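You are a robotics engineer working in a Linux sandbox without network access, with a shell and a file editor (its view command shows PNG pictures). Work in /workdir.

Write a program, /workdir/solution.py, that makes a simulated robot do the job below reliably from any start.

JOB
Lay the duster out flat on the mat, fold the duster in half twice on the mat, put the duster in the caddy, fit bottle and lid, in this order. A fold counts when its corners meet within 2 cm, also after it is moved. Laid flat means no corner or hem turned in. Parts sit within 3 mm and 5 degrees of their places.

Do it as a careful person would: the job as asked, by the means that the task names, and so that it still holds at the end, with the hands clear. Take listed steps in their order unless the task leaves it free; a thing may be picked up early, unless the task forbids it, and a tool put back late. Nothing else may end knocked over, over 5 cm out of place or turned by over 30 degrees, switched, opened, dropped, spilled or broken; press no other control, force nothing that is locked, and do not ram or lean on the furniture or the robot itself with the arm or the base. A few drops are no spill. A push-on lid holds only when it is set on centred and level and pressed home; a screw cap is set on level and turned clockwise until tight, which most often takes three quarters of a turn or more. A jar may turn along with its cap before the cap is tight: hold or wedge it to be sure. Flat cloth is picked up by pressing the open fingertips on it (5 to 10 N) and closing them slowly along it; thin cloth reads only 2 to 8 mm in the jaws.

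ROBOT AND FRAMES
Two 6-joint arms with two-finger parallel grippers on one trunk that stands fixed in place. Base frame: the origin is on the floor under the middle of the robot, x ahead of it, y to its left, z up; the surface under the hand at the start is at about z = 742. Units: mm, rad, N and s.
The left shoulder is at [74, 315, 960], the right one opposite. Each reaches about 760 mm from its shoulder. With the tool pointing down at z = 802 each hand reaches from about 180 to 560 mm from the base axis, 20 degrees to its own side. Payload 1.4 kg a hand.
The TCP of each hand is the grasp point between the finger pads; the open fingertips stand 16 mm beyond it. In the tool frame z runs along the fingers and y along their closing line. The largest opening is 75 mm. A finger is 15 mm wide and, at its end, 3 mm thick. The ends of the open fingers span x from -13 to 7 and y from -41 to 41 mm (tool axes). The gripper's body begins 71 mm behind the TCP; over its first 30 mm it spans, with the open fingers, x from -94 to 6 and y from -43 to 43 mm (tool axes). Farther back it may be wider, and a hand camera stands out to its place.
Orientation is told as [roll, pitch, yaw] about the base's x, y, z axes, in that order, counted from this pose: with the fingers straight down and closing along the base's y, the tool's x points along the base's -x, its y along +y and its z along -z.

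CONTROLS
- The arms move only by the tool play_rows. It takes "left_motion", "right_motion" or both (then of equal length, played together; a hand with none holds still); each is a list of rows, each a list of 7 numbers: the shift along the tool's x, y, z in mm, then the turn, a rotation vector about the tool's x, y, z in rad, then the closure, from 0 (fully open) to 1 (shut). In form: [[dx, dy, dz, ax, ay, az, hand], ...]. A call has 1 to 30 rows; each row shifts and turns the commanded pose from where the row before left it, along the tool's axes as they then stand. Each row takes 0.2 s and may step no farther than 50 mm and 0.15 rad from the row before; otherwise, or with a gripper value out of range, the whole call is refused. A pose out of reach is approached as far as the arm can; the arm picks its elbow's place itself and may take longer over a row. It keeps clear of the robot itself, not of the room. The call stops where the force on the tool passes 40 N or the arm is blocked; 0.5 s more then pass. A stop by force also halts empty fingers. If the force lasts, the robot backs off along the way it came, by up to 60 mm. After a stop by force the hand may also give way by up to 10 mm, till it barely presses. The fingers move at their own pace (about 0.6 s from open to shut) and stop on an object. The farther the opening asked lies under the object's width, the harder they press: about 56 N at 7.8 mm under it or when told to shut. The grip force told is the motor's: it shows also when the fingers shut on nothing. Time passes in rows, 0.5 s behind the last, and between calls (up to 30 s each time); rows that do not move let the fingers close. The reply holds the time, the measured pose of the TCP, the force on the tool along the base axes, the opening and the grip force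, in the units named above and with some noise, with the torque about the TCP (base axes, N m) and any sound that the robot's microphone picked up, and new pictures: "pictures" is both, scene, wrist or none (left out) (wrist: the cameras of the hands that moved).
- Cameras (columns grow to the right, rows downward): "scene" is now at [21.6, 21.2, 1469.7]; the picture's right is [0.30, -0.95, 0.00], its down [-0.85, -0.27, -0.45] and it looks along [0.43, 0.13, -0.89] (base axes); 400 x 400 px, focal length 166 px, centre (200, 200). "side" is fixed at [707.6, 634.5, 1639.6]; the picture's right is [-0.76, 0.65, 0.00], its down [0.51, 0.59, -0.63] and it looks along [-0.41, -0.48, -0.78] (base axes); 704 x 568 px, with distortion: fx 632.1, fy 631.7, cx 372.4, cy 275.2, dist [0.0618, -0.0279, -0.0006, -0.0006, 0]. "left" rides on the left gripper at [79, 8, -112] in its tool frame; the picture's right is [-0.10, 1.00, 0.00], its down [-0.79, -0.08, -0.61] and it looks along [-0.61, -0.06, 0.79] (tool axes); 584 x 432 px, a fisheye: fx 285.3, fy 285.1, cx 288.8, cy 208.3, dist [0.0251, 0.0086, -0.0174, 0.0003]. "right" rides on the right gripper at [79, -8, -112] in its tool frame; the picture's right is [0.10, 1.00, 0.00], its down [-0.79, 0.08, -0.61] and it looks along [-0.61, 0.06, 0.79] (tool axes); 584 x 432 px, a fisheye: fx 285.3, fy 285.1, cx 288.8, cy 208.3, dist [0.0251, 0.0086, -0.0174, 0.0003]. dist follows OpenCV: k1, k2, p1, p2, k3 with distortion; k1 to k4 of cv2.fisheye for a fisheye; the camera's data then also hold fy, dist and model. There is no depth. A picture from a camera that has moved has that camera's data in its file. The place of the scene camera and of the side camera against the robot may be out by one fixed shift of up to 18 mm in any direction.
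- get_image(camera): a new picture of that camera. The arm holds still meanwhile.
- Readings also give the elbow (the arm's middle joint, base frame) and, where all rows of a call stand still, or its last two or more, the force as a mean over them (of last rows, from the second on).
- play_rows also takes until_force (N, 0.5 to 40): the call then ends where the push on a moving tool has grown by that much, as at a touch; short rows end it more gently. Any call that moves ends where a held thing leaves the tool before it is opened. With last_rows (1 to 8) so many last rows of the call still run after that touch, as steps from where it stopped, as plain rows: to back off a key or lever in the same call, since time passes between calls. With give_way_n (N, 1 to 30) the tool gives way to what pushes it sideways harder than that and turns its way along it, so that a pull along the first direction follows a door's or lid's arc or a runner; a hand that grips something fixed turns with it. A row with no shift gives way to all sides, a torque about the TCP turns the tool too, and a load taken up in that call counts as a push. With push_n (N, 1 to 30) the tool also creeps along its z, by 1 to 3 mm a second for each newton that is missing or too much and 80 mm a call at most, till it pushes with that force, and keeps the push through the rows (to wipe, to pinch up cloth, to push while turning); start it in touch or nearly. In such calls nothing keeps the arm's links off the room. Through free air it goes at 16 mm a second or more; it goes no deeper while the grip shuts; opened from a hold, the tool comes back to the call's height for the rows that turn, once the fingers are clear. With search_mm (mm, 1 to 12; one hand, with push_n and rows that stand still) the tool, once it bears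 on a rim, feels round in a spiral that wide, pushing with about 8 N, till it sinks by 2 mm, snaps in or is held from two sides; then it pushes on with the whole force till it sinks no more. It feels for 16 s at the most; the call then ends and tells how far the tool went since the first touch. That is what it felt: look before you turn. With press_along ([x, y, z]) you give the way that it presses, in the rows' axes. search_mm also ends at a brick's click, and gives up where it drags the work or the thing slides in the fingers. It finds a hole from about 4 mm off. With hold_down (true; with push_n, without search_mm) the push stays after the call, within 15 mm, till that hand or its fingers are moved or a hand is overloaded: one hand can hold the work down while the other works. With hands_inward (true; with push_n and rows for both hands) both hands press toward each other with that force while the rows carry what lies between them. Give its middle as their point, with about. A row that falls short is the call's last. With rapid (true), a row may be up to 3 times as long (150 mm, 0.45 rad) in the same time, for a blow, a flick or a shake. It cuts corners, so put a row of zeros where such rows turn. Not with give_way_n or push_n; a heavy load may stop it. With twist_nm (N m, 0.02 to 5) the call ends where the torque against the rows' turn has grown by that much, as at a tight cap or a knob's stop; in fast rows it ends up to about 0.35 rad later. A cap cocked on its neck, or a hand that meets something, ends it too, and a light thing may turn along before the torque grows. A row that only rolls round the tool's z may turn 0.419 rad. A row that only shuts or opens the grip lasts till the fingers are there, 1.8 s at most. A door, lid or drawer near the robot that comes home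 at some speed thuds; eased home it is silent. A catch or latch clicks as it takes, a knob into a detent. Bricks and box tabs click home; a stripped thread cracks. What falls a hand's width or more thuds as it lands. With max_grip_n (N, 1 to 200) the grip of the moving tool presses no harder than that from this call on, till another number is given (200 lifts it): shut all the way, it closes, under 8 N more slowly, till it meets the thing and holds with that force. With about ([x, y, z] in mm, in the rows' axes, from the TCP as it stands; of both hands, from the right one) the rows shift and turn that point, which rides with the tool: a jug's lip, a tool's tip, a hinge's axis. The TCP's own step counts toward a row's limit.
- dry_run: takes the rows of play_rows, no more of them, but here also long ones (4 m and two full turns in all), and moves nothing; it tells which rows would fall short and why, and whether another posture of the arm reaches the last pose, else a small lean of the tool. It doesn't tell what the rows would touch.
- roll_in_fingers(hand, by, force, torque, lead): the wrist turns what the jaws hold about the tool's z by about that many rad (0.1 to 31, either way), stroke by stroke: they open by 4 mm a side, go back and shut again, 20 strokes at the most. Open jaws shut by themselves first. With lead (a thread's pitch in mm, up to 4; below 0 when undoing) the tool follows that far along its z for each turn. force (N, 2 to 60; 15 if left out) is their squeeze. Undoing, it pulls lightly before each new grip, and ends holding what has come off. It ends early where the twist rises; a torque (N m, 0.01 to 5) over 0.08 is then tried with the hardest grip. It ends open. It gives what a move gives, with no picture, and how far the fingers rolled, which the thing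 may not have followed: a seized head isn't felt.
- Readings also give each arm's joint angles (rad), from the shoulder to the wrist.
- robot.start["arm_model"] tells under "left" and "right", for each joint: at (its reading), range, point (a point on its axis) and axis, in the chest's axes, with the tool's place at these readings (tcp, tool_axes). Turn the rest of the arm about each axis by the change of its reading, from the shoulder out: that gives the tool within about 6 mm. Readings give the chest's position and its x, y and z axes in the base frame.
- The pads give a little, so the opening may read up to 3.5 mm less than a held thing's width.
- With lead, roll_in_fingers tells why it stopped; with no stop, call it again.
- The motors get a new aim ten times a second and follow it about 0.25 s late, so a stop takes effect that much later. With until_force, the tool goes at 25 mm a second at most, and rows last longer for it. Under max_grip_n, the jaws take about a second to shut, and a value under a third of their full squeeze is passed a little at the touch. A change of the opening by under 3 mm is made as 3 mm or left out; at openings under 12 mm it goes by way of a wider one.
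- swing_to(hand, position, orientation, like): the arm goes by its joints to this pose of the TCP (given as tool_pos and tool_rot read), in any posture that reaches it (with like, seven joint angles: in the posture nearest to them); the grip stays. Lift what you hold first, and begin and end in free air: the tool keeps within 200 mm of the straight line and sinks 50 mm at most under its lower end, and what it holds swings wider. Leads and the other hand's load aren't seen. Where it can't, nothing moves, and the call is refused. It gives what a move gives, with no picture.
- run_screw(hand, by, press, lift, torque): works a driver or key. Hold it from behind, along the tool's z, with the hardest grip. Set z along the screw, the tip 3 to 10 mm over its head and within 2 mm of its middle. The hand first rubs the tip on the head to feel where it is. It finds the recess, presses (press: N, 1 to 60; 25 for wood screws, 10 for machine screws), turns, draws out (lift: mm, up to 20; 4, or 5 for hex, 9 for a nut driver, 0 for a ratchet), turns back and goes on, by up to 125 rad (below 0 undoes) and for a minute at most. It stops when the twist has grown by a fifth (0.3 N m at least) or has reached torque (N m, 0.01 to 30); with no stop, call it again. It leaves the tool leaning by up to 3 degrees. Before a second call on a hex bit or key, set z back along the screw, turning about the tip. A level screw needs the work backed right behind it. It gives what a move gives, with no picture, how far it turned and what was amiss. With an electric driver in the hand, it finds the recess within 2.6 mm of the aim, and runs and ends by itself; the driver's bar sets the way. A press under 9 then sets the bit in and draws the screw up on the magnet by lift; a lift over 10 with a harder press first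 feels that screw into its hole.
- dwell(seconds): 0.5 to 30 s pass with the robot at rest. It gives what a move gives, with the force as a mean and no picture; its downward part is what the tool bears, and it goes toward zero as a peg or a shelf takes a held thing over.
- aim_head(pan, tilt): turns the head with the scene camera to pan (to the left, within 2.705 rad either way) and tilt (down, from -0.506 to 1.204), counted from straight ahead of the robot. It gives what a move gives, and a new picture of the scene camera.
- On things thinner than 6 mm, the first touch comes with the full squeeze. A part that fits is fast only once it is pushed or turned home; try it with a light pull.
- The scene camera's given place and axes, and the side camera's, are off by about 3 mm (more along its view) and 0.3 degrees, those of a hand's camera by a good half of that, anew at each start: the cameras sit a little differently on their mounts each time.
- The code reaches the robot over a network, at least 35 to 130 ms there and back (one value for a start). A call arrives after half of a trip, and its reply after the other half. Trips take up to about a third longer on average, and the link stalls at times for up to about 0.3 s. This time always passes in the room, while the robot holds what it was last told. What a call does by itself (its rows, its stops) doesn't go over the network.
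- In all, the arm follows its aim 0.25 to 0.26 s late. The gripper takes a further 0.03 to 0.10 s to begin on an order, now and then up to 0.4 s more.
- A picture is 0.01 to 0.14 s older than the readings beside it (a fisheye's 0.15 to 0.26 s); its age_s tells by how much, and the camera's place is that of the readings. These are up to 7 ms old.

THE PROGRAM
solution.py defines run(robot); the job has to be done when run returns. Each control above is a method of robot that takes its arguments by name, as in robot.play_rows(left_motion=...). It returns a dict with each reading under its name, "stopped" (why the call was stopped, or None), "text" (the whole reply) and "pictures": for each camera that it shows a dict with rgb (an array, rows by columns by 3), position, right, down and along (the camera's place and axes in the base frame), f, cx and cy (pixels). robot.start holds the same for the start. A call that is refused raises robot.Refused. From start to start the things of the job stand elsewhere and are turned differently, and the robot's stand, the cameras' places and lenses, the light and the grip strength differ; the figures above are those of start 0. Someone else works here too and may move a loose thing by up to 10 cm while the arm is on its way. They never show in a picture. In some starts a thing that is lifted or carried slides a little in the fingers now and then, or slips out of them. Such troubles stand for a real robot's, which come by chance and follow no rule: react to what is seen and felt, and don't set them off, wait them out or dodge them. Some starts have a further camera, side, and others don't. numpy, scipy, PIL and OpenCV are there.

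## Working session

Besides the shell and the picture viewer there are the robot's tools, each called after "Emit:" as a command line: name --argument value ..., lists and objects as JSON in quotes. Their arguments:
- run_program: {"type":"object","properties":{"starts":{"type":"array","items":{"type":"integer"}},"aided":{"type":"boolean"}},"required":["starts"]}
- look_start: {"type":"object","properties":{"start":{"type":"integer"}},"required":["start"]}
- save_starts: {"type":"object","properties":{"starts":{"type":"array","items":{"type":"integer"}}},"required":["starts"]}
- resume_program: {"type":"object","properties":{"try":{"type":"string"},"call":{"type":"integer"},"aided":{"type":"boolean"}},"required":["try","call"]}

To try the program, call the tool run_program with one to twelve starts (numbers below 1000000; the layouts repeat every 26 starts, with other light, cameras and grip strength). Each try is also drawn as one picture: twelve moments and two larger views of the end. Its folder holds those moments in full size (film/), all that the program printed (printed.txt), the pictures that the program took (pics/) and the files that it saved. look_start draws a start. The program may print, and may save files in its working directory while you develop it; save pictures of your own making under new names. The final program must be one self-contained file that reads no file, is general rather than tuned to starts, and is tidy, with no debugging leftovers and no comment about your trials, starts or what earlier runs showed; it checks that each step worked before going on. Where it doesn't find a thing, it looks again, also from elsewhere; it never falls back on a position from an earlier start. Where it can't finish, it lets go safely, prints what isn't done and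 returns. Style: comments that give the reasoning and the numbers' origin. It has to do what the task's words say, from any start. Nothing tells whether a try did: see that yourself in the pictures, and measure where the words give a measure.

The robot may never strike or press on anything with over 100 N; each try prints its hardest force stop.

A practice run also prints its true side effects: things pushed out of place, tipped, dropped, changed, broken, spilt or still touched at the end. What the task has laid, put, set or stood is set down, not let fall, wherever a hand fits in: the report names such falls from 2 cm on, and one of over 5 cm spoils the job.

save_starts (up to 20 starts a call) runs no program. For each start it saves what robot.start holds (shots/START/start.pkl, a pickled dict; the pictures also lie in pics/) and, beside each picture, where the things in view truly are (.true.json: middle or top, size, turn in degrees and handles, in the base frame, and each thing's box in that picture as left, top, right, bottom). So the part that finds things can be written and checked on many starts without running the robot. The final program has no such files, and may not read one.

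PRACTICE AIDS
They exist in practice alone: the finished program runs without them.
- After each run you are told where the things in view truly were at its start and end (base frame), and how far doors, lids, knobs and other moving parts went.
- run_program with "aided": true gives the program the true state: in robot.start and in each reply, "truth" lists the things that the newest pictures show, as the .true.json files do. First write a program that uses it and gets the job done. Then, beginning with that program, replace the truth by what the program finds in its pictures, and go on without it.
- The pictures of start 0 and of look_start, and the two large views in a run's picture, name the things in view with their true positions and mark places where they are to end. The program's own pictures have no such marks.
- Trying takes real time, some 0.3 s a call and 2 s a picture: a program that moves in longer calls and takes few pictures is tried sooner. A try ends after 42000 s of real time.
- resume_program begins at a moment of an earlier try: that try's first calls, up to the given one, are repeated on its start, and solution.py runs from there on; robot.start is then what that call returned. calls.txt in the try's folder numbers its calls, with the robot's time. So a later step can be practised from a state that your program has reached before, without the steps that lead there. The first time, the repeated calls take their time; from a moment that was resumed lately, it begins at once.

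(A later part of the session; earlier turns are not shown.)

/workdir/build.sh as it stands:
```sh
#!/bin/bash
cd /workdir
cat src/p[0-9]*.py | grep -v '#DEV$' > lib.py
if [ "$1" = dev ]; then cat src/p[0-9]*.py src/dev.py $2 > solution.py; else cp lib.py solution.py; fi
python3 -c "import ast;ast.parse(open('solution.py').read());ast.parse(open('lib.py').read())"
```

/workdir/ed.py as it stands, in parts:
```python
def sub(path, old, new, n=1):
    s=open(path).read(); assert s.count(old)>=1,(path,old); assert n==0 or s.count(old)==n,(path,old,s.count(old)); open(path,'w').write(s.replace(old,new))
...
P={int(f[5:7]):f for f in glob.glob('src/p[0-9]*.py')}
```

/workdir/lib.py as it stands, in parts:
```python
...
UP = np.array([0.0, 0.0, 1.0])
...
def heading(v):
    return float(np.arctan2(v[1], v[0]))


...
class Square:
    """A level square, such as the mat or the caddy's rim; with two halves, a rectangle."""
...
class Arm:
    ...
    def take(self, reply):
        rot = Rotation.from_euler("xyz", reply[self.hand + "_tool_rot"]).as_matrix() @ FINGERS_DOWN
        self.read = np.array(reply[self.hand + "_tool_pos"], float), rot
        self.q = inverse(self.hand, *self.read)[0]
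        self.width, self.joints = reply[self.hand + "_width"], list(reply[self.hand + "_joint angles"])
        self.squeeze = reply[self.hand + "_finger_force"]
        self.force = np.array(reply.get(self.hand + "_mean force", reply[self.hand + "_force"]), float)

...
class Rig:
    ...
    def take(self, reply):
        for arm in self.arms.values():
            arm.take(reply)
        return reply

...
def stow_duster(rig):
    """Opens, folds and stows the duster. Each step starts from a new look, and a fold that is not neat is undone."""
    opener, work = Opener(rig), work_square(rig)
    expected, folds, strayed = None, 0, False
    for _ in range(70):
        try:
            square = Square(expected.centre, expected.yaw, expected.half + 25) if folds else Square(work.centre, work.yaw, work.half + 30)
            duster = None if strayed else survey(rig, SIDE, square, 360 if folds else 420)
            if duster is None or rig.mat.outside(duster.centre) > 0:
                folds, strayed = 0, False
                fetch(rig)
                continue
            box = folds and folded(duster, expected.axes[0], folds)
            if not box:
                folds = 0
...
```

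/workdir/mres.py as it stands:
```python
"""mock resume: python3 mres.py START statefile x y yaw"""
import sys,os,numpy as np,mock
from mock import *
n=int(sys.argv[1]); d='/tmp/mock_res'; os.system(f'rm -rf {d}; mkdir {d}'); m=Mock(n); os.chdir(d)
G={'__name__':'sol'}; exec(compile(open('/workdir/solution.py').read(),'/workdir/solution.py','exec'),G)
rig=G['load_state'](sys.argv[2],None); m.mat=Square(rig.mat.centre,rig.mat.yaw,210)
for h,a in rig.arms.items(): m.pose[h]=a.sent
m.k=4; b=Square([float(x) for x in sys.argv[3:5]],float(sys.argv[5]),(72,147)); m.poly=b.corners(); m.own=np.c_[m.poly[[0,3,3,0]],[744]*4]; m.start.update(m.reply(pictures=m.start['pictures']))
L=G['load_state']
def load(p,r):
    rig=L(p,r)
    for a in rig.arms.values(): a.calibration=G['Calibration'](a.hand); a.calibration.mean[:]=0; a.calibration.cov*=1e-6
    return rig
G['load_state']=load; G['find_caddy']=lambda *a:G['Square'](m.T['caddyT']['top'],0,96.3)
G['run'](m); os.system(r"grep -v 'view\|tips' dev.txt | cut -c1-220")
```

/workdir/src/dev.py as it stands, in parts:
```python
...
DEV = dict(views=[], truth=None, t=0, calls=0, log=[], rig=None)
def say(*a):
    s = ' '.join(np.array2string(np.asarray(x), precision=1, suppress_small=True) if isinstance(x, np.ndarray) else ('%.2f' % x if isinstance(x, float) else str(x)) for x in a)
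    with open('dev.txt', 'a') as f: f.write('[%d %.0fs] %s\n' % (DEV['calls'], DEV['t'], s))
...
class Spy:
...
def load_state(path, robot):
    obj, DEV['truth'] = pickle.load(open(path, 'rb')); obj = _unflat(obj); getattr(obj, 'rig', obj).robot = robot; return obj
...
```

```bash
cd /workdir; cat src/p04_looking.py src/p06_cloth_sight.py
```

```text
# ----------------------------------------------------------------------------
# Looking
# ----------------------------------------------------------------------------

def scene_view(rig, target):
    """A picture from the head, turned to the target."""
    pan = np.clip(heading(target), -2.7, 2.7)
    tilt = np.clip(np.arctan2(1470 - MAT_Z, norm(target[:2]) - 20), 0, 1.2)   # the head is at z = 1470
    return View(rig.take(rig.robot.aim_head(pan=float(pan), tilt=float(tilt)))["pictures"]["scene"])


def find_mat(view):
    """The mat in a picture from the head, or None."""
    for part in blobs(view.blue(), 300):
        points = view.on_plane(np.argwhere(part)[:, ::-1], MAT_Z)[:, :2]
        centre, size, angle = cv2.minAreaRect(points.astype(np.float32))
        if np.abs(np.array(size) / (2 * MAT_HALF) - 1).max() > 0.15:
            continue
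        border = view.on_plane(mat_border(view), MAT_Z)
        first = np.r_[centre, wrap(np.radians(angle), np.pi / 2)]
        border = border[np.abs(Square(first[:2], first[2], MAT_HALF).outside(border)) < 25]
        if len(border) > 60:
            fit = least_squares(lambda x: Square(x[:2], x[2], MAT_HALF).outside(border), first,
                                loss="soft_l1", f_scale=3, x_scale=[1, 1, 0.005]).x
            return Square(fit[:2], fit[2], MAT_HALF)
    return None


def viewpoint(rig, hand, points, distance, unlike=(), divide=None):
    """A pose from which the hand's camera sees these points steeply and past its shut fingers.

    With `divide`, the arm keeps to its own side of that y, for the other's sake."""
    offset, mount = hand_camera(hand)
    points, now = np.reshape(points, (-1, 3)), rig.angles(hand)
    centre, best = points.mean(0), (np.inf, None)
    home, rng = bearing(hand, centre), np.random.default_rng(0)
    for _ in range(5000):
        rot = turn(rng.uniform(-0.2, 1.0) * at(along(home - np.pi / 2), 0)) @ \
            facing(home + rng.uniform(-2.0, 2.0), rng.uniform(-0.7, 0.3))
        sight = rot @ mount @ unit([rng.uniform(-0.6, 0.6), rng.uniform(-0.5, -0.1), 1])
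        eye = centre - sight * distance * rng.uniform(0.85, 1.2)
        p = eye - rot @ offset
        if sight[2] > -0.7 or not reaches(hand, p, rot):
            continue
        c = (points - eye) @ rot @ mount
        radius = np.hypot(c[:, 0], c[:, 1]) + 1e-9
        uv = (289, 208) + 285 * c[:, :2] * (np.arctan2(radius, c[:, 2]) / radius)[:, None]
        seen = (uv[:, 1] > 12) & (np.hypot(*(uv - (289, 208)).T) < 275) & ~behind_gripper(uv, 0)
        q = inverse(hand, p, rot)[0]
        cost = 8 * (1 - seen.mean()) + 3 * (1 + sight[2]) + abs(norm(eye - centre) / distance - 1)
        cost += 0.1 * np.abs(q - now).max() + sum(max(0.0, 1.5 - norm(eye - v.p) / 100) for v in unlike)
        if cost >= best[0]:
            continue
        shape = balls(hand, q)
        if divide is None:
            apart = gap(shape, balls(OTHER[hand], rig.angles(OTHER[hand])))
        else:
            apart = 2 * (SIDE[hand] * (shape[:, 1] - divide) - shape[:, 3]).min()
        if apart > 30 and rig.room_gap(hand, q) > 20:
            best = cost, (p, rot)
    if best[1] is None:
        raise Failed("the %s hand finds no place to look from" % hand)
    return best[1]


def park(rig, hands, still=0):
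    goals = {hand: rest_stance(hand) for hand in hands
             if norm(rig.arms[hand].goal[0] - rest_stance(hand).pose(hand)[0]) > 1}
    if goals:
        rig.swing(goals, still)


def look_at(rig, hands, points, distance, unlike=()):
    """Moves these empty hands to good viewpoints and takes a picture with each."""
    divide = float(np.clip(np.mean(points, axis=0)[1], -20, 80)) if len(hands) == 2 else None
    poses = {hand: viewpoint(rig, hand, points, distance, unlike, divide) for hand in hands}
    for hand in hands:
        rig.arms[hand].closure = 1.0
    rig.swing(poses, still=3)
    return [rig.look(hand) for hand in hands]


def spread_over(square, z, count=5):
    grid = np.linspace(-1, 1, count)
    return np.array([at(square.place(square.half * np.array([a, b])), z) for a in grid for b in grid])


def leaflet_boxes(mat, foot):
    """The leaflet stands 50 mm or more behind the job's things; it is 265 mm high and leans back by 30 degrees."""
    return {"leaflet up to %d" % top: (Square(mat.place((foot + behind + 500, 0)), mat.yaw, 500), top)
            for behind, top in ((40, 780.0), (64, 830.0), (92, 1010.0))}


def calibrate(rig):
    """Finds the mat, then lets each hand see it from several sides until its pictures hold no surprise."""
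    park(rig, SIDE, still=1)
    for target in ((430, 50), (430, 300), (430, -250), (700, 0)):
        rig.mat = find_mat(scene_view(rig, np.array(target, float)))
        if rig.mat is not None:
            break
    else:
        raise Failed("the mat was not found")
    # Until the things are found, the hands keep above the tallest of them, the bottle.
    rig.room = {"things": (Square(rig.mat.centre, 0, 2000), 846.0), **leaflet_boxes(rig.mat, MAT_HALF)}
    seen, agreed = [], dict.fromkeys(SIDE, 0)
    for _ in range(6):
        seen = seen[-4:] + look_at(rig, SIDE, spread_over(rig.mat, MAT_Z), 430, unlike=seen)
        for hand, view in zip(SIDE, seen[-2:]):
            if view.support < 100 or (agreed[hand] and norm(view.surprise[:3]) > 16):
                rig.arms[hand].calibration, agreed[hand] = Calibration(hand), 0
            else:
                agreed[hand] += 1
        if min(agreed.values()) >= 2:
            break
    else:
        raise Failed("the hands do not see the mat's edges")
    # The head's camera may be out by 18 mm. That now shows as a shift of both arms'
    # bases; moving the mat instead keeps the sums about reach right.
    shift = np.mean([arm.calibration.mean[24:26] for arm in rig.arms.values()], axis=0)
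    rig.mat.centre -= shift
    for arm in rig.arms.values():
        arm.calibration.mean[24:26] -= shift
        arm.goal = arm.pose()


# ----------------------------------------------------------------------------
# Seeing the duster
# ----------------------------------------------------------------------------

DUSTER = 295.0          # its side, as it measures when flat
CLOTH_Z = MAT_Z + 2     # where its hems lie


def borders(mask, origin):
    """The outer border of each part of a map: anticlockwise, a point to each mm."""
    contours, _ = cv2.findContours(mask.astype(np.uint8), cv2.RETR_EXTERNAL, cv2.CHAIN_APPROX_NONE)
    for contour in sorted(contours, key=cv2.contourArea, reverse=True):
        if cv2.contourArea(contour) < 300:
            break
        points = ndimage.gaussian_filter1d(contour[:, 0, ::-1] + origin, 1.0, axis=0, mode="wrap")
        if np.sum(cross2(points, np.roll(points, -1, axis=0))) < 0:
            points = points[::-1]
        points = np.vstack([points, points[:1]])
        way = np.r_[0, np.cumsum(np.linalg.norm(np.diff(points, axis=0), axis=1))]
        yield np.c_[tuple(np.interp(np.arange(0, way[-1]), way, points[:, k]) for k in (0, 1))]


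class Spot:
    """A point of the duster's outline, the way out of the cloth there, and where it was seen from.

    A `raised` one, such as a fold's edge, is placed only roughly by a single picture."""

    def __init__(self, tip, out, eye=None, raised=False):
        self.tip, self.out, self.eye, self.raised = at(tip, CLOTH_Z), out, eye, raised


class Corner(Spot):
    """A point that juts out of the duster's outline."""

    def __init__(self, border, index, eye):
        steps, ways, feet, self.runs, self.hems = np.arange(1, 200), [], [], [], []
        for side in (1, -1):
            edge = border[(index + side * steps) % len(border)]
            foot, way = edge[4:24].mean(0), unit(edge[14:24].mean(0) - edge[4:14].mean(0))
            straight = (np.abs(cross2(way, edge - foot)) < 2 + 0.08 * steps) & ((edge - foot) @ way > 0.9 * steps - 20)
            self.runs.append(int(np.argmin(np.r_[straight, False])))
            self.hems.append(edge)
            ways.append(way)
            feet.append(foot)
        self.ways = ways    # along its two hems; the cloth is on the first one's left and the second one's right
        self.angle = float(np.arccos(np.clip(ways[0] @ ways[1], -1, 1)))
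        super().__init__(border[index], unit([ways[0][1] - ways[1][1], ways[1][0] - ways[0][0]] - ways[0] - ways[1]), eye)
        self.apex = feet[0] + ways[0] * cross2(feet[1] - feet[0], ways[1]) / max(cross2(ways[0], ways[1]), 0.1)
        self.blunt = norm(self.apex - border[index])
        self.creases = 0.0

    def hem_spot(self, hem, distance):
        edge = self.hems[hem]
        way = unit(edge[distance + 20] - edge[distance - 20])
        return Spot(edge[distance], left_of(way) * (1 if hem else -1), self.eye)

    def rate(self):
        """0 to 1: how much it looks like a true corner that lies free.

        Those are square, sharp, smooth, and their hems run straight for a while.
        A fold that meets a hem looks much the same, but shows a crease or a round tip."""
        square = 0.25 + 0.75 * min(ramp(self.angle, 2.3, 1.75), 0.5 + 0.5 * ramp(self.angle, 0.8, 1.25))
        sharp = 0.3 + 0.7 * ramp(self.blunt * np.sin(self.angle / 2), 5.5, 2.5)
        free = 0.25 + 0.45 * ramp(min(self.runs), 20, 60) + 0.3 * ramp(max(self.runs), 40, 130)
        self.quality = square * sharp * free * (0.45 + 0.55 * ramp(self.creases, 0.05, 0.02))


class Sighting:
    """The duster in one picture, as a map of the mat's plane with 1 mm to a cell."""

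    def __init__(self, view, centre, half):
        cells = np.arange(-half, half + 1.0)
        grid = np.stack(np.meshgrid(centre[0] + cells, centre[1] + cells, [CLOTH_Z], indexing="ij"), -1)[:, :, 0]
        uv = view.project(grid).reshape(len(cells), len(cells), 2).astype(np.float32)

        def mapped(image):
            return cv2.remap(image.astype(np.float32), uv, None, cv2.INTER_LINEAR)

        self.origin, inside = grid[0, 0, :2], view.inside(uv)
        self.cloth = inside & (mapped(view.yellowness()) > 0.11)
        self.hidden = ~inside | (mapped(view.covered & ~view.yellow() & ~view.blue()) > 0.5)
        self.hidden &= ndimage.binary_dilation(ndimage.binary_erosion(self.hidden, iterations=3), iterations=4)
        self.blind = ndimage.binary_dilation(self.hidden, iterations=4)
        self.cloth = ndimage.binary_fill_holes(self.cloth)
        shade = cv2.GaussianBlur(np.log(mapped(view.smooth[..., :2].sum(2)) + 10), (0, 0), 1.5)
        slope = np.hypot(*np.gradient(shade))
        within = ndimage.binary_erosion(self.cloth, iterations=6)
        self.corners = []
        for border in borders(self.cloth, self.origin):
            ahead, behind = np.roll(border, -14, axis=0) - border, border - np.roll(border, 14, axis=0)
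            bend = np.arctan2(cross2(behind, ahead), np.sum(behind * ahead, axis=1))
            for index in np.flatnonzero((bend > 0.5) & (bend == ndimage.maximum_filter1d(bend, 25, mode="wrap"))):
                if self.blind[self.cell(border[(index + np.arange(-10, 11)) % len(border)])].any():
                    continue
                corner = Corner(border, index, view.p)
                near = within & (np.linalg.norm(grid - corner.tip, axis=2) < 42)
                corner.creases = float(np.percentile(slope[near], 95)) if near.any() else 1.0
                corner.rate()
                self.corners.append(corner)

    def cell(self, points):
        index = np.clip(np.round(np.asarray(points)[..., :2] - self.origin).astype(int), 0, len(self.cloth) - 1)
        return index[..., 0], index[..., 1]


def meeting(eyes, points):
    """Where the rays from the eyes through the points pass nearest to each other, and by how much they miss."""
    across = [np.eye(3) - np.outer(*[unit(p - eye)] * 2) for eye, p in zip(eyes, points)]
    spot = np.linalg.solve(sum(across) + 1e-9 * np.eye(3), sum(a @ eye for a, eye in zip(across, eyes)))
    return spot, 2 * max(norm(a @ (spot - eye)) for a, eye in zip(across, eyes))


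class Duster:
    """What one or two pictures tell of the duster: outline, area and corners."""

    def __init__(self, views, centre, half=MAT_HALF + 90):
        sightings = [Sighting(view, centre, half) for view in views]
        # A raised part hides some mat behind it, but another piece for each camera.
        mask = np.any([s.cloth for s in sightings], axis=0) & np.all([s.cloth | s.blind for s in sightings], axis=0)
        parts = blobs(mask, 2500)
        if not parts:
            raise Failed("the duster was not found")
        first, last, self.eye = sightings[0], sightings[-1], views[0].p
        self.border = next(borders(parts[0], first.origin))
        self.spread = parts[0].sum() / DUSTER**2
        self.centre = np.argwhere(parts[0]).mean(0) + first.origin
        self.unseen = int(np.sum(first.blind[first.cell(self.border)] & last.blind[last.cell(self.border)]))
        self.corners, left_over = [], sorted(last.corners if last is not first else [], key=lambda c: -c.quality)
        for corner in sorted(first.corners, key=lambda c: -c.quality):
            for twin in left_over:
                spot, miss = meeting((corner.eye, twin.eye), (corner.tip, twin.tip))
                if miss < 6 and MAT_Z - 10 < spot[2] < MAT_Z + 50 and corner.out @ twin.out > 0.7:
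                    left_over.remove(twin)
                    corner.tip, corner.out = spot, unit(corner.out + twin.out)
                    # What stands off the mat mostly has other layers under it.
                    corner.quality = (corner.quality + twin.quality) / 2 * (0.5 + 0.5 * ramp(spot[2], 775, 752))
                    break
            else:
                corner.quality *= 0.9 if last is first or last.blind[last.cell(corner.tip)] else 0.4
            self.corners.append(corner)
        for corner in left_over:
            corner.quality *= 0.9 if first.blind[first.cell(corner.tip)] else 0.4
        self.corners = [c for c in self.corners + left_over
                        if np.linalg.norm(self.border - c.tip[:2], axis=1).min() < 22]
        self.corners.sort(key=lambda c: -c.quality)

    def rectangle(self, way):
        """The rectangle that its outline follows best, with its first axis nearest to this direction."""
        centre, size, angle = cv2.minAreaRect(self.border.astype(np.float32))
        turns = int(np.round(wrap(heading(way) - np.radians(angle)) / (np.pi / 2)))
        first = np.r_[centre, np.radians(angle) + turns * np.pi / 2, np.roll(size, turns) / 2]
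        x = least_squares(lambda x: Square(x[:2], x[2], x[3:]).outside(self.border), first,
                          loss="soft_l1", f_scale=2, x_scale=[1, 1, 0.01, 1, 1]).x
        return Square(x[:2], x[2], x[3:])

    def tips(self, box):
        """The points of its outline that reach farthest toward the corners of this rectangle."""
        return np.array([self.border[np.argmax(self.border @ way)] for way in Square((0, 0), box.yaw, 1).corners()])

    def bulge(self, a, b):
        """How far the outline strays from the straight line between two of its points."""
        i, j = sorted(int(np.argmin(np.linalg.norm(self.border - p[:2], axis=1))) for p in (a, b))
        arcs = self.border[i:j + 1], np.vstack([self.border[j:], self.border[:i + 1]])
        return min(float(np.abs(cross2(unit((b - a)[:2]), arc - a[:2])).max()) for arc in arcs)
```

```bash
cd /workdir; cat ed.py; python3 - <<'E'
from ed import *
sub(P[9], "    for _ in range(70):\n        try:\n            square", "    expected, folds = DEV.pop('resume', (None, 0)) #DEV\n    for _ in range(70):\n        try:\n            square")
E
cat > e15.py <<'E'
def claim():
    for n in range(99):
        try: os.mkdir('/workdir/q/%d' % n); return n
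        except FileExistsError: pass
def resumed(robot, path, span):
    rig = load_state(path, robot); rig.take(robot.start); DEV['rig'] = rig; DEV['t'] = robot.start['t']; DEV['limit'] = DEV['t']+span
    DEV['side'] = not os.getcwd().startswith('/tmp/mock'); return rig
def run(robot):
    robot = Spy(robot)
    try:
        rig = resumed(robot, '/workdir/runs/015_start50/state_1_147.pkl', 170)
        DEV['resume'] = Square((447, 62.3), 1.89, (72, 147)), 1
        stow_duster(rig); say('DONE duster')
    except TimeUp: say('TIME UP')
E
./build.sh dev e15.py; time python3 mres.py 24 /workdir/runs/015_start50/state_1_147.pkl 447 62.3 1.89 2>&1 | tail -40; grep -n 'STATE\|FOLD' runs/015_start50/dev.txt
```

```text
def sub(path, old, new, n=1):
    s=open(path).read(); assert s.count(old)>=1,(path,old); assert n==0 or s.count(old)==n,(path,old,s.count(old)); open(path,'w').write(s.replace(old,new))
def between(path,a,b,new):
    s=open(path).read(); i=s.index(a); j=s.index(b,i) if b else len(s); open(path,'w').write(s[:i]+new+s[j:])
import glob
P={int(f[5:7]):f for f in glob.glob('src/p[0-9]*.py')}
[46 57s] standing [ -23.1 -139.7  616.6] miss 302.22
[46 57s] AT lifted moving [0, 3] [[0, -1, 2], [0, -1, 2]] static [[294, -1, 2], [294, -1, 2]] A [[75, 71, 95]] B [[36, -36, 56]] w 4.60 56.00 None
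[51 66s] FAILED the hand got no hold on both hems
[57 76s] FOLD size [142.7 292.5] at [447.   62.3] yaw 1.89 stray -0.70 0.64 spread 0.48 gaps [294.   0. 294.   0. 294. 294.] top 814.00 open 0.19
[57 76s] STATE 1_57
[57 76s] doubling left cost 1.71 lean (0.6, 0.45, 0.4) pitch 0.30 origin [608.2  40.5] way [-95.  -31.4]
[58 79s] AT before moving [0, 3] [[0, -1, 2], [0, -1, 2]] static [[294, -1, 2], [294, -1, 2]] A [[22, 156, 72]] B [[36, -36, 56]] w 0.00 56.00
[64 85s] PINCH left Spot [577.6 133.2 744. ] q 0.00 angle 0.00 own 0 98.26 bite 40.00 draw 0.00 cost 0.74 yaw -60 pitch 0.30 shift [0. 0. 0.] err [-29.6  13.5 -33.7] F [0. 0. 0.]
[66 89s] lifted [4.6]
[70 93s] standing [ -23.1 -139.8  616.7] miss 302.22
[70 93s] AT lifted moving [0, 3] [[0, -1, 2], [0, -1, 2]] static [[294, -1, 2], [294, -1, 2]] A [[75, 71, 95]] B [[36, -36, 56]] w 4.60 56.00 None
[73 94s] standing [ -23.1 -139.8  616.7] miss 302.22
[73 94s] AT lifted moving [0, 3] [[0, -1, 2], [0, -1, 2]] static [[294, -1, 2], [294, -1, 2]] A [[75, 71, 95]] B [[36, -36, 56]] w 4.60 56.00 None
[78 103s] FAILED the hand got no hold on both hems
[84 113s] FOLD size [142.7 292.5] at [447.   62.3] yaw 1.89 stray -0.70 0.64 spread 0.48 gaps [294.   0. 294.   0. 294. 294.] top 814.00 open 0.19
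[84 113s] STATE 1_84
[84 113s] doubling left cost 1.71 lean (0.6, 0.45, 0.4) pitch 0.30 origin [608.2  40.5] way [-95.  -31.4]
[85 116s] AT before moving [0, 3] [[0, -1, 2], [0, -1, 2]] static [[294, -1, 2], [294, -1, 2]] A [[22, 156, 72]] B [[36, -36, 56]] w 0.00 56.00
[91 122s] PINCH left Spot [577.6 133.2 744. ] q 0.00 angle 0.00 own 0 98.26 bite 40.00 draw 0.00 cost 0.74 yaw -60 pitch 0.30 shift [0. 0. 0.] err [-29.6  13.5 -33.7] F [0. 0. 0.]
[93 126s] lifted [4.6]
[97 130s] standing [ -23.1 -139.8  616.7] miss 302.22
[97 130s] AT lifted moving [0, 3] [[0, -1, 2], [0, -1, 2]] static [[294, -1, 2], [294, -1, 2]] A [[75, 71, 95]] B [[36, -36, 56]] w 4.60 56.00 None
[100 131s] standing [ -23.1 -139.8  616.7] miss 302.22
[100 131s] AT lifted moving [0, 3] [[0, -1, 2], [0, -1, 2]] static [[294, -1, 2], [294, -1, 2]] A [[75, 71, 95]] B [[36, -36, 56]] w 4.60 56.00 None
[105 140s] FAILED the hand got no hold on both hems
[111 150s] FOLD size [142.7 292.5] at [447.   62.3] yaw 1.89 stray -0.70 0.64 spread 0.48 gaps [294.   0. 294.   0. 294. 294.] top 814.00 open 0.19
[111 150s] STATE 1_111
[111 150s] doubling left cost 1.71 lean (0.6, 0.45, 0.4) pitch 0.30 origin [608.2  40.5] way [-95.  -31.4]
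[112 153s] AT before moving [0, 3] [[0, -1, 2], [0, -1, 2]] static [[294, -1, 2], [294, -1, 2]] A [[22, 156, 72]] B [[36, -36, 56]] w 0.00 56.00
[118 159s] PINCH left Spot [577.6 133.2 744. ] q 0.00 angle 0.00 own 0 98.26 bite 40.00 draw 0.00 cost 0.74 yaw -60 pitch 0.30 shift [0. 0. 0.] err [-29.6  13.5 -33.7] F [0. 0. 0.]
[120 163s] lifted [4.6]
[124 167s] standing [ -23.1 -139.8  616.7] miss 302.22
[124 167s] AT lifted moving [0, 3] [[0, -1, 2], [0, -1, 2]] static [[294, -1, 2], [294, -1, 2]] A [[75, 71, 95]] B [[36, -36, 56]] w 4.60 56.00 None
[127 168s] standing [ -23.1 -139.8  616.7] miss 302.22
[127 168s] AT lifted moving [0, 3] [[0, -1, 2], [0, -1, 2]] static [[294, -1, 2], [294, -1, 2]] A [[75, 71, 95]] B [[36, -36, 56]] w 4.60 56.00 None
[129 172s] TIME UP
while handling the duster: the hand got no hold on both hems
while handling the duster: the hand got no hold on both hems
while handling the duster: the hand got no hold on both hems
while handling the duster: the hand got no hold on both hems
73:[147 312s] FOLD size [143.9 295. ] at [447.   62.3] yaw 1.89 stray -3.21 1.89 spread 0.49 gaps [296.6   4.9 297.9   3.3 299.2 295.4] top 750.00 open 0.52
74:[147 312s] STATE 1_147
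113:[199 391s] FOLD size [125.  290.6] at [459.   66.8] yaw 2.06 stray -11.93 12.53 spread 0.42 gaps [276.6  21.7 249.4  18.4 262.3 264. ] top 774.00 open 0.45
114:[199 391s] STATE 1_199
128:[220 427s] FOLD size [154.7 297.5] at [466.7  60.8] yaw 2.11 stray -10.22 8.68 spread 0.52 gaps [296.2  59.4 282.7  35.5 313.1 269.8] top 758.00 open 0.56
129:[220 427s] STATE 1_220
145:[242 458s] FOLD size [151.5 293.9] at [449.5  52.9] yaw 2.07 stray -14.06 10.62 spread 0.51 gaps [281.5  67.3 281.7  35.4 310.  257.6] top 762.00 open 0.54
146:[242 458s] STATE 1_242
199:[326 632s] FOLD size [134.4 296.7] at [449.8  66.9] yaw 1.94 stray -5.52 2.71 spread 0.46 gaps [291.4   8.  293.9  12.8 298.8 286.5] top 763.00 open 0.50
200:[326 632s] STATE 1_326
222:[352 676s] FOLD size [150.6 147.9] at [407.5 -20.3] yaw 3.54 stray -12.54 4.97 spread 0.26 gaps [33.1 13.9 23.4 28.2 23.5 21.6] top 770.00 open 0.27
223:[352 676s] STATE 2_352
244:[387 732s] FOLD size [127.  136.4] at [ 474.6 -265.7] yaw 4.19 stray -19.15 13.25 spread 0.19 gaps [33.8 10.3 24.6 38.  34.  34. ] top 794.00 open 0.19
real	0m19.993s
user	0m25.775s
sys	0m1.119s
```

```bash
cd /workdir; cat >> e15.py <<'E'
if os.getcwd().startswith('/tmp/mock'):
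    standing_corner = lambda views, guess, edges: guess
    _folded = folded
    def folded(d, way, folds):
        b = _folded(d, way, 1)
        if folds == 2: return Square((420, 20), heading(way), (72, 72))
        return b
    find_again = lambda *a: np.zeros(3)
E
./build.sh dev e15.py; time python3 mres.py 24 /workdir/runs/015_start50/state_1_147.pkl 447 62.3 1.89 2>&1 | head -40
```

```text
[3 2s] FOLD size [142.7 292.5] at [446.9  62.3] yaw 1.89 stray -0.77 0.81 spread 0.48 gaps [294.   0. 294.   0. 294. 294.] top 814.00 open 0.19
[3 2s] STATE 1_3
[3 2s] doubling left cost 1.71 lean (0.6, 0.45, 0.4) pitch 0.30 origin [608.2  40.4] way [-95.  -31.4]
[4 5s] AT before moving [0, 3] [[0, -1, 2], [0, -1, 2]] static [[294, -1, 2], [294, -1, 2]] A [[22, 156, 72]] B [[36, -36, 56]] w 0.00 56.00
[10 11s] PINCH left Spot [577.5 133.2 744. ] q 0.00 angle 0.00 own 0 98.26 bite 40.00 draw 0.00 cost 0.74 yaw -60 pitch 0.30 shift [0. 0. 0.] err [-29.6  13.5 -33.7] F [0. 0. 0.]
[12 15s] lifted [4.6]
[16 19s] AT lifted moving [0, 3] [[0, -1, 2], [0, -1, 2]] static [[294, -1, 2], [294, -1, 2]] A [[75, 71, 95]] B [[36, -36, 56]] w 4.60 56.00 [[3, -3, 27]]
[20 26s] AT astride moving [0, 3] [[0, -1, 2], [0, -1, 2]] static [[294, -1, 2], [294, -1, 2]] A [[75, 71, 95]] B [[28, 22, 18]] w 4.60 56.00 [24.2 27.4]
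[23 32s] AT top moving [0, 3] [[123, 7, 96], [123, 7, 96]] static [[294, -1, 2], [294, -1, 2]] A [[153, 128, 97]] B [[152, 25, 108]] w 4.60 4.60 1 [[292, 1, 2]]
[27 39s] AT laid moving [0, 3] [[242, 5, -3], [242, 5, -3]] static [[294, -1, 2], [294, -1, 2]] A [[252, 135, 11]] B [[266, 22, 10]] w 4.60 4.60
[35 51s] FOLD size [292.3 142.7] at [446.9  62.3] yaw 0.32 stray -1.06 1.08 spread 0.48 gaps [294.   0. 294.   0. 294. 294.] top 814.00 open 0.19
[35 51s] STATE 2_35
[44 66s] PINCH right Spot [488.4  42.6 744. ] q 0.00 angle 0.00 own 0 120.29 bite 44 draw 0.00 cost 0.48 yaw 108 pitch 0.60 shift [0. 0. 0.] err [ -4.2  -3.7 -10.8] F [0. 0. 0.]
[46 69s] lifted [4.6]
[60 91s] FAILED the duster was not found
[68 100s] FOLD size [292.6 142.5] at [447.   62.3] yaw 0.32 stray -0.92 1.01 spread 0.48 gaps [294.   0. 294.   0. 294. 294.] top 814.00 open 0.19
[68 100s] STATE 2_68
[77 115s] PINCH right Spot [488.4  42.6 744. ] q 0.00 angle 0.00 own 0 120.29 bite 44 draw 0.00 cost 0.48 yaw 108 pitch 0.60 shift [0. 0. 0.] err [ -4.2  -3.7 -10.8] F [0. 0. 0.]
[79 119s] lifted [4.6]
[93 140s] FAILED the duster was not found
[101 150s] FOLD size [292.6 142.5] at [447.   62.3] yaw 0.32 stray -0.92 1.01 spread 0.48 gaps [294.   0. 294.   0. 294. 294.] top 814.00 open 0.19
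[101 150s] STATE 2_101
[110 165s] PINCH right Spot [488.4  42.6 744. ] q 0.00 angle 0.00 own 0 120.29 bite 44 draw 0.00 cost 0.48 yaw 108 pitch 0.60 shift [0. 0. 0.] err [ -4.2  -3.7 -10.8] F [0. 0. 0.]
[112 169s] lifted [4.6]
[114 175s] TIME UP
while handling the duster: the duster was not found
while handling the duster: the duster was not found
real	0m26.210s
user	0m33.293s
sys	0m1.050s
```

Emit:
resume_program --try "015_start50" --call 147 --aided true

```text
start 50: the program ran to its end; ended at 483 s after 115 calls; force stops 0; side effects: none; picture: runs/026_start50/film.png
truly, at the start (base frame, mm): duster middle [447.0, 56.0, 769.0], its own corners [[445.0, 64.0, 746.0], [468.0, -24.0, 743.0], [445.0, 114.0, 778.0], [463.0, 168.0, 743.0]], 19% lying open; mat top [480.0, 50.0, 742.0], turned -90.0 degrees; caddy top [440.0, -295.0, 744.0], turned -90.0 degrees; polish bottle middle [493.0, 309.0, 792.0], turned 132.0 degrees; caddy lid middle [482.0, 474.0, 760.0], turned 161.0 degrees; caddy middle [464.0, -295.0, 767.0], turned -90.0 degrees
truly, at the end (base frame, mm): duster middle [453.0, 71.0, 745.0], its own corners [[616.0, 59.0, 743.0], [335.0, -40.0, 743.0], [336.0, -40.0, 747.0], [612.0, 69.0, 747.0]], 49% lying open; mat top [480.0, 50.0, 742.0], turned -90.0 degrees; caddy top [440.0, -295.0, 744.0], turned -90.0 degrees; polish bottle middle [493.0, 309.0, 792.0], turned 132.0 degrees; caddy lid middle [482.0, 474.0, 760.0], turned 161.0 degrees; caddy middle [464.0, -295.0, 767.0], turned -90.0 degrees; leaflet middle [861.0, 45.0, 873.0], turned -90.0 degrees
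while handling the duster: the hand got no hold on both hems
while handling the duster: the hand got no hold on both hems
while handling the duster: the hand got no hold on both hems
while handling the duster: the hand got no hold on both hems
```

```bash
cd /workdir; cut -c1-230 runs/026_start50/dev.txt | grep -v 'tips \[' | head -70
```

```text
[2 316s] view 0 look_at left 251 [ 0.1  0.6  0.6 -0.1 -0.   0.1] [[612, 42, 744], [330, -50, 743], [328, -52, 747], [611, 41, 747]] 0.52
[3 316s] view 1 look_at right 252 [-0.4  0.6 -0.1 -0.1 -0.   0.1] [[612, 42, 744], [330, -50, 743], [328, -52, 747], [611, 41, 747]] 0.52
[3 316s] FOLD size [144.9 295.1] at [447.1  62.8] yaw 1.89 stray -3.08 1.87 spread 0.50 gaps [296.6   4.9 297.9   3.3 299.2 295.4] top 750.00 open 0.52
[3 316s] STATE 1_3
[3 316s] doubling left cost 1.56 lean (0.45, 0.45, 0.4) pitch 0.30 origin [609.9  39.8] way [-95.  -31.1]
[4 320s] AT before moving [0, 3] [[-2, 1, 2], [-1, 1, 5]] static [[294, 2, 1], [297, 1, 5]] A [[19, 157, 77]] B [[44, -41, 49]] w 0.00 56.30
[6 322s] view 2 pinch left 262 [-0.8 -0.7 -0.2  0.   0.1 -0. ] [[612, 42, 744], [330, -50, 743], [328, -52, 747], [611, 41, 747]] 0.52
[9 326s] PINCH left Spot [578.8 134.8 744. ] q 0.00 angle 0.00 own 0 98.44 bite 40.00 draw 0.00 cost 0.74 yaw -60 pitch 0.30 shift [0. 0. 0.] err [-0.3 -0.3  4.1] F [-3.7  1.8  8. ]
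[11 329s] lifted [2.8]
[14 333s] view 3 take_hems left 227 [-0.5  0.2 -0.3 -0.1 -0.   0. ] [[612, 41, 755], [332, -45, 743], [334, -44, 747], [602, 41, 781]] 0.40
[15 333s] view 4 take_hems right 173 [-1.  -0.  -0.4  0.1 -0.   0. ] [[612, 41, 755], [332, -45, 743], [334, -44, 747], [602, 42, 781]] 0.40
[15 333s] standing [-73.6 -25.5 339.2] miss 349.09
[16 333s] view 5 lifted_side   [[612, 41, 755], [332, -45, 743], [334, -44, 747], [602, 41, 781]] 0.40
[16 333s] AT lifted moving [0, 3] [[-2, 1, 13], [8, 4, 39]] static [[291, 6, 1], [289, 6, 5]] A [[80, 74, 81]] B [[45, -40, 49]] w 2.80 56.30 None
[18 335s] view 6 take_hems left 227 [-0.3  0.1 -0.2 -0.1 -0.  -0. ] [[612, 41, 755], [332, -45, 743], [334, -44, 747], [602, 42, 781]] 0.40
[19 335s] view 7 take_hems right 174 [-0.5 -0.1 -0.3  0.  -0.   0. ] [[612, 41, 755], [332, -45, 743], [334, -44, 747], [602, 42, 781]] 0.40
[19 335s] standing [-77.9 -21.8 319.1] miss 350.93
[20 335s] view 8 lifted_side   [[612, 41, 755], [332, -45, 743], [334, -44, 747], [602, 42, 781]] 0.40
[20 335s] AT lifted moving [0, 3] [[-2, 1, 13], [7, 5, 39]] static [[291, 6, 1], [289, 6, 5]] A [[80, 74, 81]] B [[46, -39, 48]] w 2.80 56.30 None
[25 345s] FAILED the hand got no hold on both hems
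[30 356s] view 9 look_at left 254 [ 0.3  0.3  0.6 -0.  -0.1  0. ] [[616, 50, 743], [333, -45, 743], [334, -44, 747], [615, 52, 746]] 0.50
[31 356s] view 10 look_at right 250 [ 0.7 -0.9 -0.6 -0.1 -0.1  0. ] [[616, 50, 743], [333, -45, 743], [334, -44, 747], [615, 52, 746]] 0.50
[31 356s] FOLD size [144.7 291.3] at [451.2  67.7] yaw 1.87 stray -16.76 5.53 spread 0.48 gaps [298.5   4.2 296.9   3.7 297.3 298.2] top 759.00 open 0.50
[31 356s] STATE 1_31
[31 356s] doubling left cost 1.80 lean (0.45, 0.45, 0.4) pitch 0.60 origin [611.7  40.9] way [-95.7 -29.1]
[32 361s] AT before moving [0, 3] [[-6, 8, 1], [-6, 10, 4]] static [[291, 0, 5], [292, -1, 1]] A [[8, 176, 79]] B [[47, -40, 46]] w 0.00 56.30
[34 363s] view 11 pinch left 389 [-0.7 -0.4 -0.6 -0.   0.  -0. ] [[616, 50, 743], [333, -45, 743], [334, -44, 747], [615, 52, 746]] 0.50
[38 368s] PINCH left Spot [582.6 136.3 744. ] q 0.00 angle 0.00 own 3 89.72 bite 40.00 draw 0.00 cost 0.98 yaw -84 pitch 0.60 shift [-4.8 -1.5  0. ] err [ 0.3 -0.1  4.6] F [ 5.3 -0.7  9.8]
[40 372s] lifted [2.4]
[43 376s] view 12 take_hems left 221 [ 0.6  0.9 -0.6  0.1 -0.1  0.1] [[616, 49, 752], [335, -42, 743], [336, -41, 747], [589, 21, 787]] 0.40
[44 376s] view 13 take_hems right 173 [-0.6 -0.  -0.   0.1  0.   0. ] [[616, 49, 752], [335, -42, 743], [336, -41, 747], [589, 20, 787]] 0.40
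[44 376s] standing [-37.  -72.9 527.4] miss 300.48
[45 376s] view 14 lifted_side   [[616, 49, 752], [335, -42, 743], [336, -41, 747], [588, 20, 787]] 0.40
[45 376s] AT lifted moving [0, 3] [[-6, 7, 10], [29, -13, 45]] static [[288, 2, 5], [289, 1, 1]] A [[80, 73, 85]] B [[47, -40, 45]] w 2.40 56.30 None
[47 378s] view 15 take_hems left 222 [ 0.4  0.7 -0.4  0.1 -0.   0.1] [[616, 49, 752], [335, -42, 743], [336, -41, 747], [589, 20, 787]] 0.40
[48 378s] view 16 take_hems right 172 [ 0.  -0.1  0.1  0.  -0.  -0. ] [[616, 49, 752], [335, -42, 743], [336, -41, 747], [588, 20, 787]] 0.40
[48 378s] standing [-38.2 -71.  525.9] miss 301.37
[49 378s] view 17 lifted_side   [[616, 49, 752], [335, -42, 743], [336, -41, 747], [588, 20, 787]] 0.40
[49 378s] AT lifted moving [0, 3] [[-6, 7, 10], [29, -13, 45]] static [[288, 2, 5], [289, 1, 1]] A [[80, 73, 85]] B [[49, -39, 44]] w 2.40 56.30 None
[54 387s] FAILED the hand got no hold on both hems
[59 400s] view 18 look_at left 251 [ 0.3  0.8  0.6 -0.  -0.   0. ] [[616, 57, 743], [335, -40, 743], [336, -40, 747], [614, 63, 747]] 0.49
[60 400s] view 19 look_at right 253 [ 0.5 -0.2 -0.2 -0.  -0.  -0. ] [[616, 57, 743], [335, -40, 743], [336, -40, 747], [614, 63, 747]] 0.49
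[60 400s] FOLD size [145.  283.7] at [450.5  70. ] yaw 1.86 stray -17.75 11.77 spread 0.47 gaps [297.3   4.1 296.5   7.5 296.4 297.4] top 766.00 open 0.49
[60 400s] STATE 1_60
[60 400s] doubling left cost 1.77 lean (0.45, 0.45, 0.4) pitch 0.60 origin [607.1  40.9] way [-95.9 -28.4]
[61 404s] AT before moving [0, 3] [[-13, 13, 1], [-12, 19, 5]] static [[283, 0, 5], [284, 0, 1]] A [[7, 178, 78]] B [[46, -40, 47]] w 0.00 56.00
[63 406s] view 20 pinch left 384 [-0.7 -0.9 -0.2 -0.   0.  -0.1] [[616, 57, 743], [335, -40, 743], [336, -40, 747], [614, 63, 747]] 0.49
[67 411s] PINCH left Spot [578.6 136.8 744. ] q 0.00 angle 0.00 own 3 82.99 bite 40.00 draw 0.00 cost 0.98 yaw -84 pitch 0.60 shift [-6.7 -2.   0. ] err [-3.2  1.7  4.1] F [-3.6 -0.9  8.4]
[69 415s] lifted [2.4]
[72 419s] view 21 take_hems left 219 [ 0.4  0.6 -0.4  0.1 -0.1  0.1] [[610, 68, 745], [335, -41, 743], [336, -40, 747], [594, 37, 792]] 0.40
[73 419s] view 22 take_hems right 171 [-0.2 -0.   0.   0.   0.   0. ] [[610, 68, 745], [335, -41, 743], [336, -40, 747], [594, 37, 792]] 0.40
[74 419s] view 23 lifted_side   [[610, 68, 745], [335, -41, 743], [336, -40, 747], [594, 37, 792]] 0.40
[74 419s] AT lifted moving [0, 3] [[-10, 25, 3], [14, 0, 50]] static [[283, 0, 5], [285, -1, 1]] A [[82, 72, 84]] B [[47, -40, 45]] w 2.40 56.00 None
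[76 421s] view 24 take_hems left 220 [ 0.3  0.5 -0.3  0.  -0.   0.1] [[610, 68, 746], [335, -41, 743], [336, -40, 747], [594, 37, 792]] 0.40
[77 421s] view 25 take_hems right 172 [-0.2  0.  -0.   0.   0.   0. ] [[610, 68, 746], [335, -41, 743], [336, -40, 747], [594, 37, 792]] 0.40
[78 421s] view 26 lifted_side   [[610, 68, 746], [335, -41, 743], [336, -40, 747], [594, 37, 792]] 0.40
[78 421s] AT lifted moving [0, 3] [[-10, 25, 4], [14, 0, 50]] static [[283, 0, 5], [285, -1, 1]] A [[82, 72, 84]] B [[47, -40, 45]] w 2.40 56.00 None
[83 430s] FAILED the hand got no hold on both hems
[88 442s] view 27 look_at left 252 [ 0.   0.2  0.3  0.  -0.  -0. ] [[615, 62, 743], [335, -40, 743], [336, -40, 747], [611, 70, 747]] 0.48
[89 442s] view 28 look_at right 254 [ 0.   0.3 -0.3 -0.  -0.   0.1] [[615, 62, 743], [335, -40, 743], [336, -40, 747], [611, 70, 747]] 0.48
[89 442s] FOLD size [145.1 281.7] at [449.2  71. ] yaw 1.87 stray -18.22 12.62 spread 0.46 gaps [298.    4.1 296.2   9.8 297.1 297.1] top 764.00 open 0.48
[89 442s] STATE 1_89
[89 442s] doubling left cost 1.66 lean (0.45, 0.45, 0.4) pitch 0.45 origin [605.2  43.4] way [-95.5 -29.6]
[90 446s] AT before moving [0, 3] [[-14, 15, 1], [-13, 24, 5]] static [[282, 0, 5], [283, 0, 1]] A [[9, 166, 78]] B [[46, -42, 47]] w 0.00 55.60
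[92 448s] view 29 pinch left 394 [-0.8 -0.3 -0.3  0.   0.1 -0. ] [[615, 62, 743], [335, -40, 743], [336, -40, 747], [611, 70, 747]] 0.48
[95 452s] PINCH left Spot [575.5 139.  744. ] q 0.00 angle 0.00 own 3 79.98 bite 40.00 draw 0.00 cost 0.86 yaw -84 pitch 0.45 shift [-7.6 -2.4  0. ] err [-1.1 -0.5  4.2] F [-0.5  0.8  9. ]
[97 456s] lifted [2.8]
[100 460s] view 30 take_hems left 223 [ 0.   0.1 -0.  -0.1 -0.   0. ] [[608, 70, 748], [335, -41, 743], [336, -40, 747], [596, 44, 795]] 0.39
[101 460s] view 31 take_hems right 164 [-0.3  0.1  0.1 -0.   0.   0. ] [[608, 70, 748], [335, -41, 743], [336, -40, 747], [596, 44, 795]] 0.39
[101 460s] standing [-16.5   5.6 691.7] miss 292.81
```

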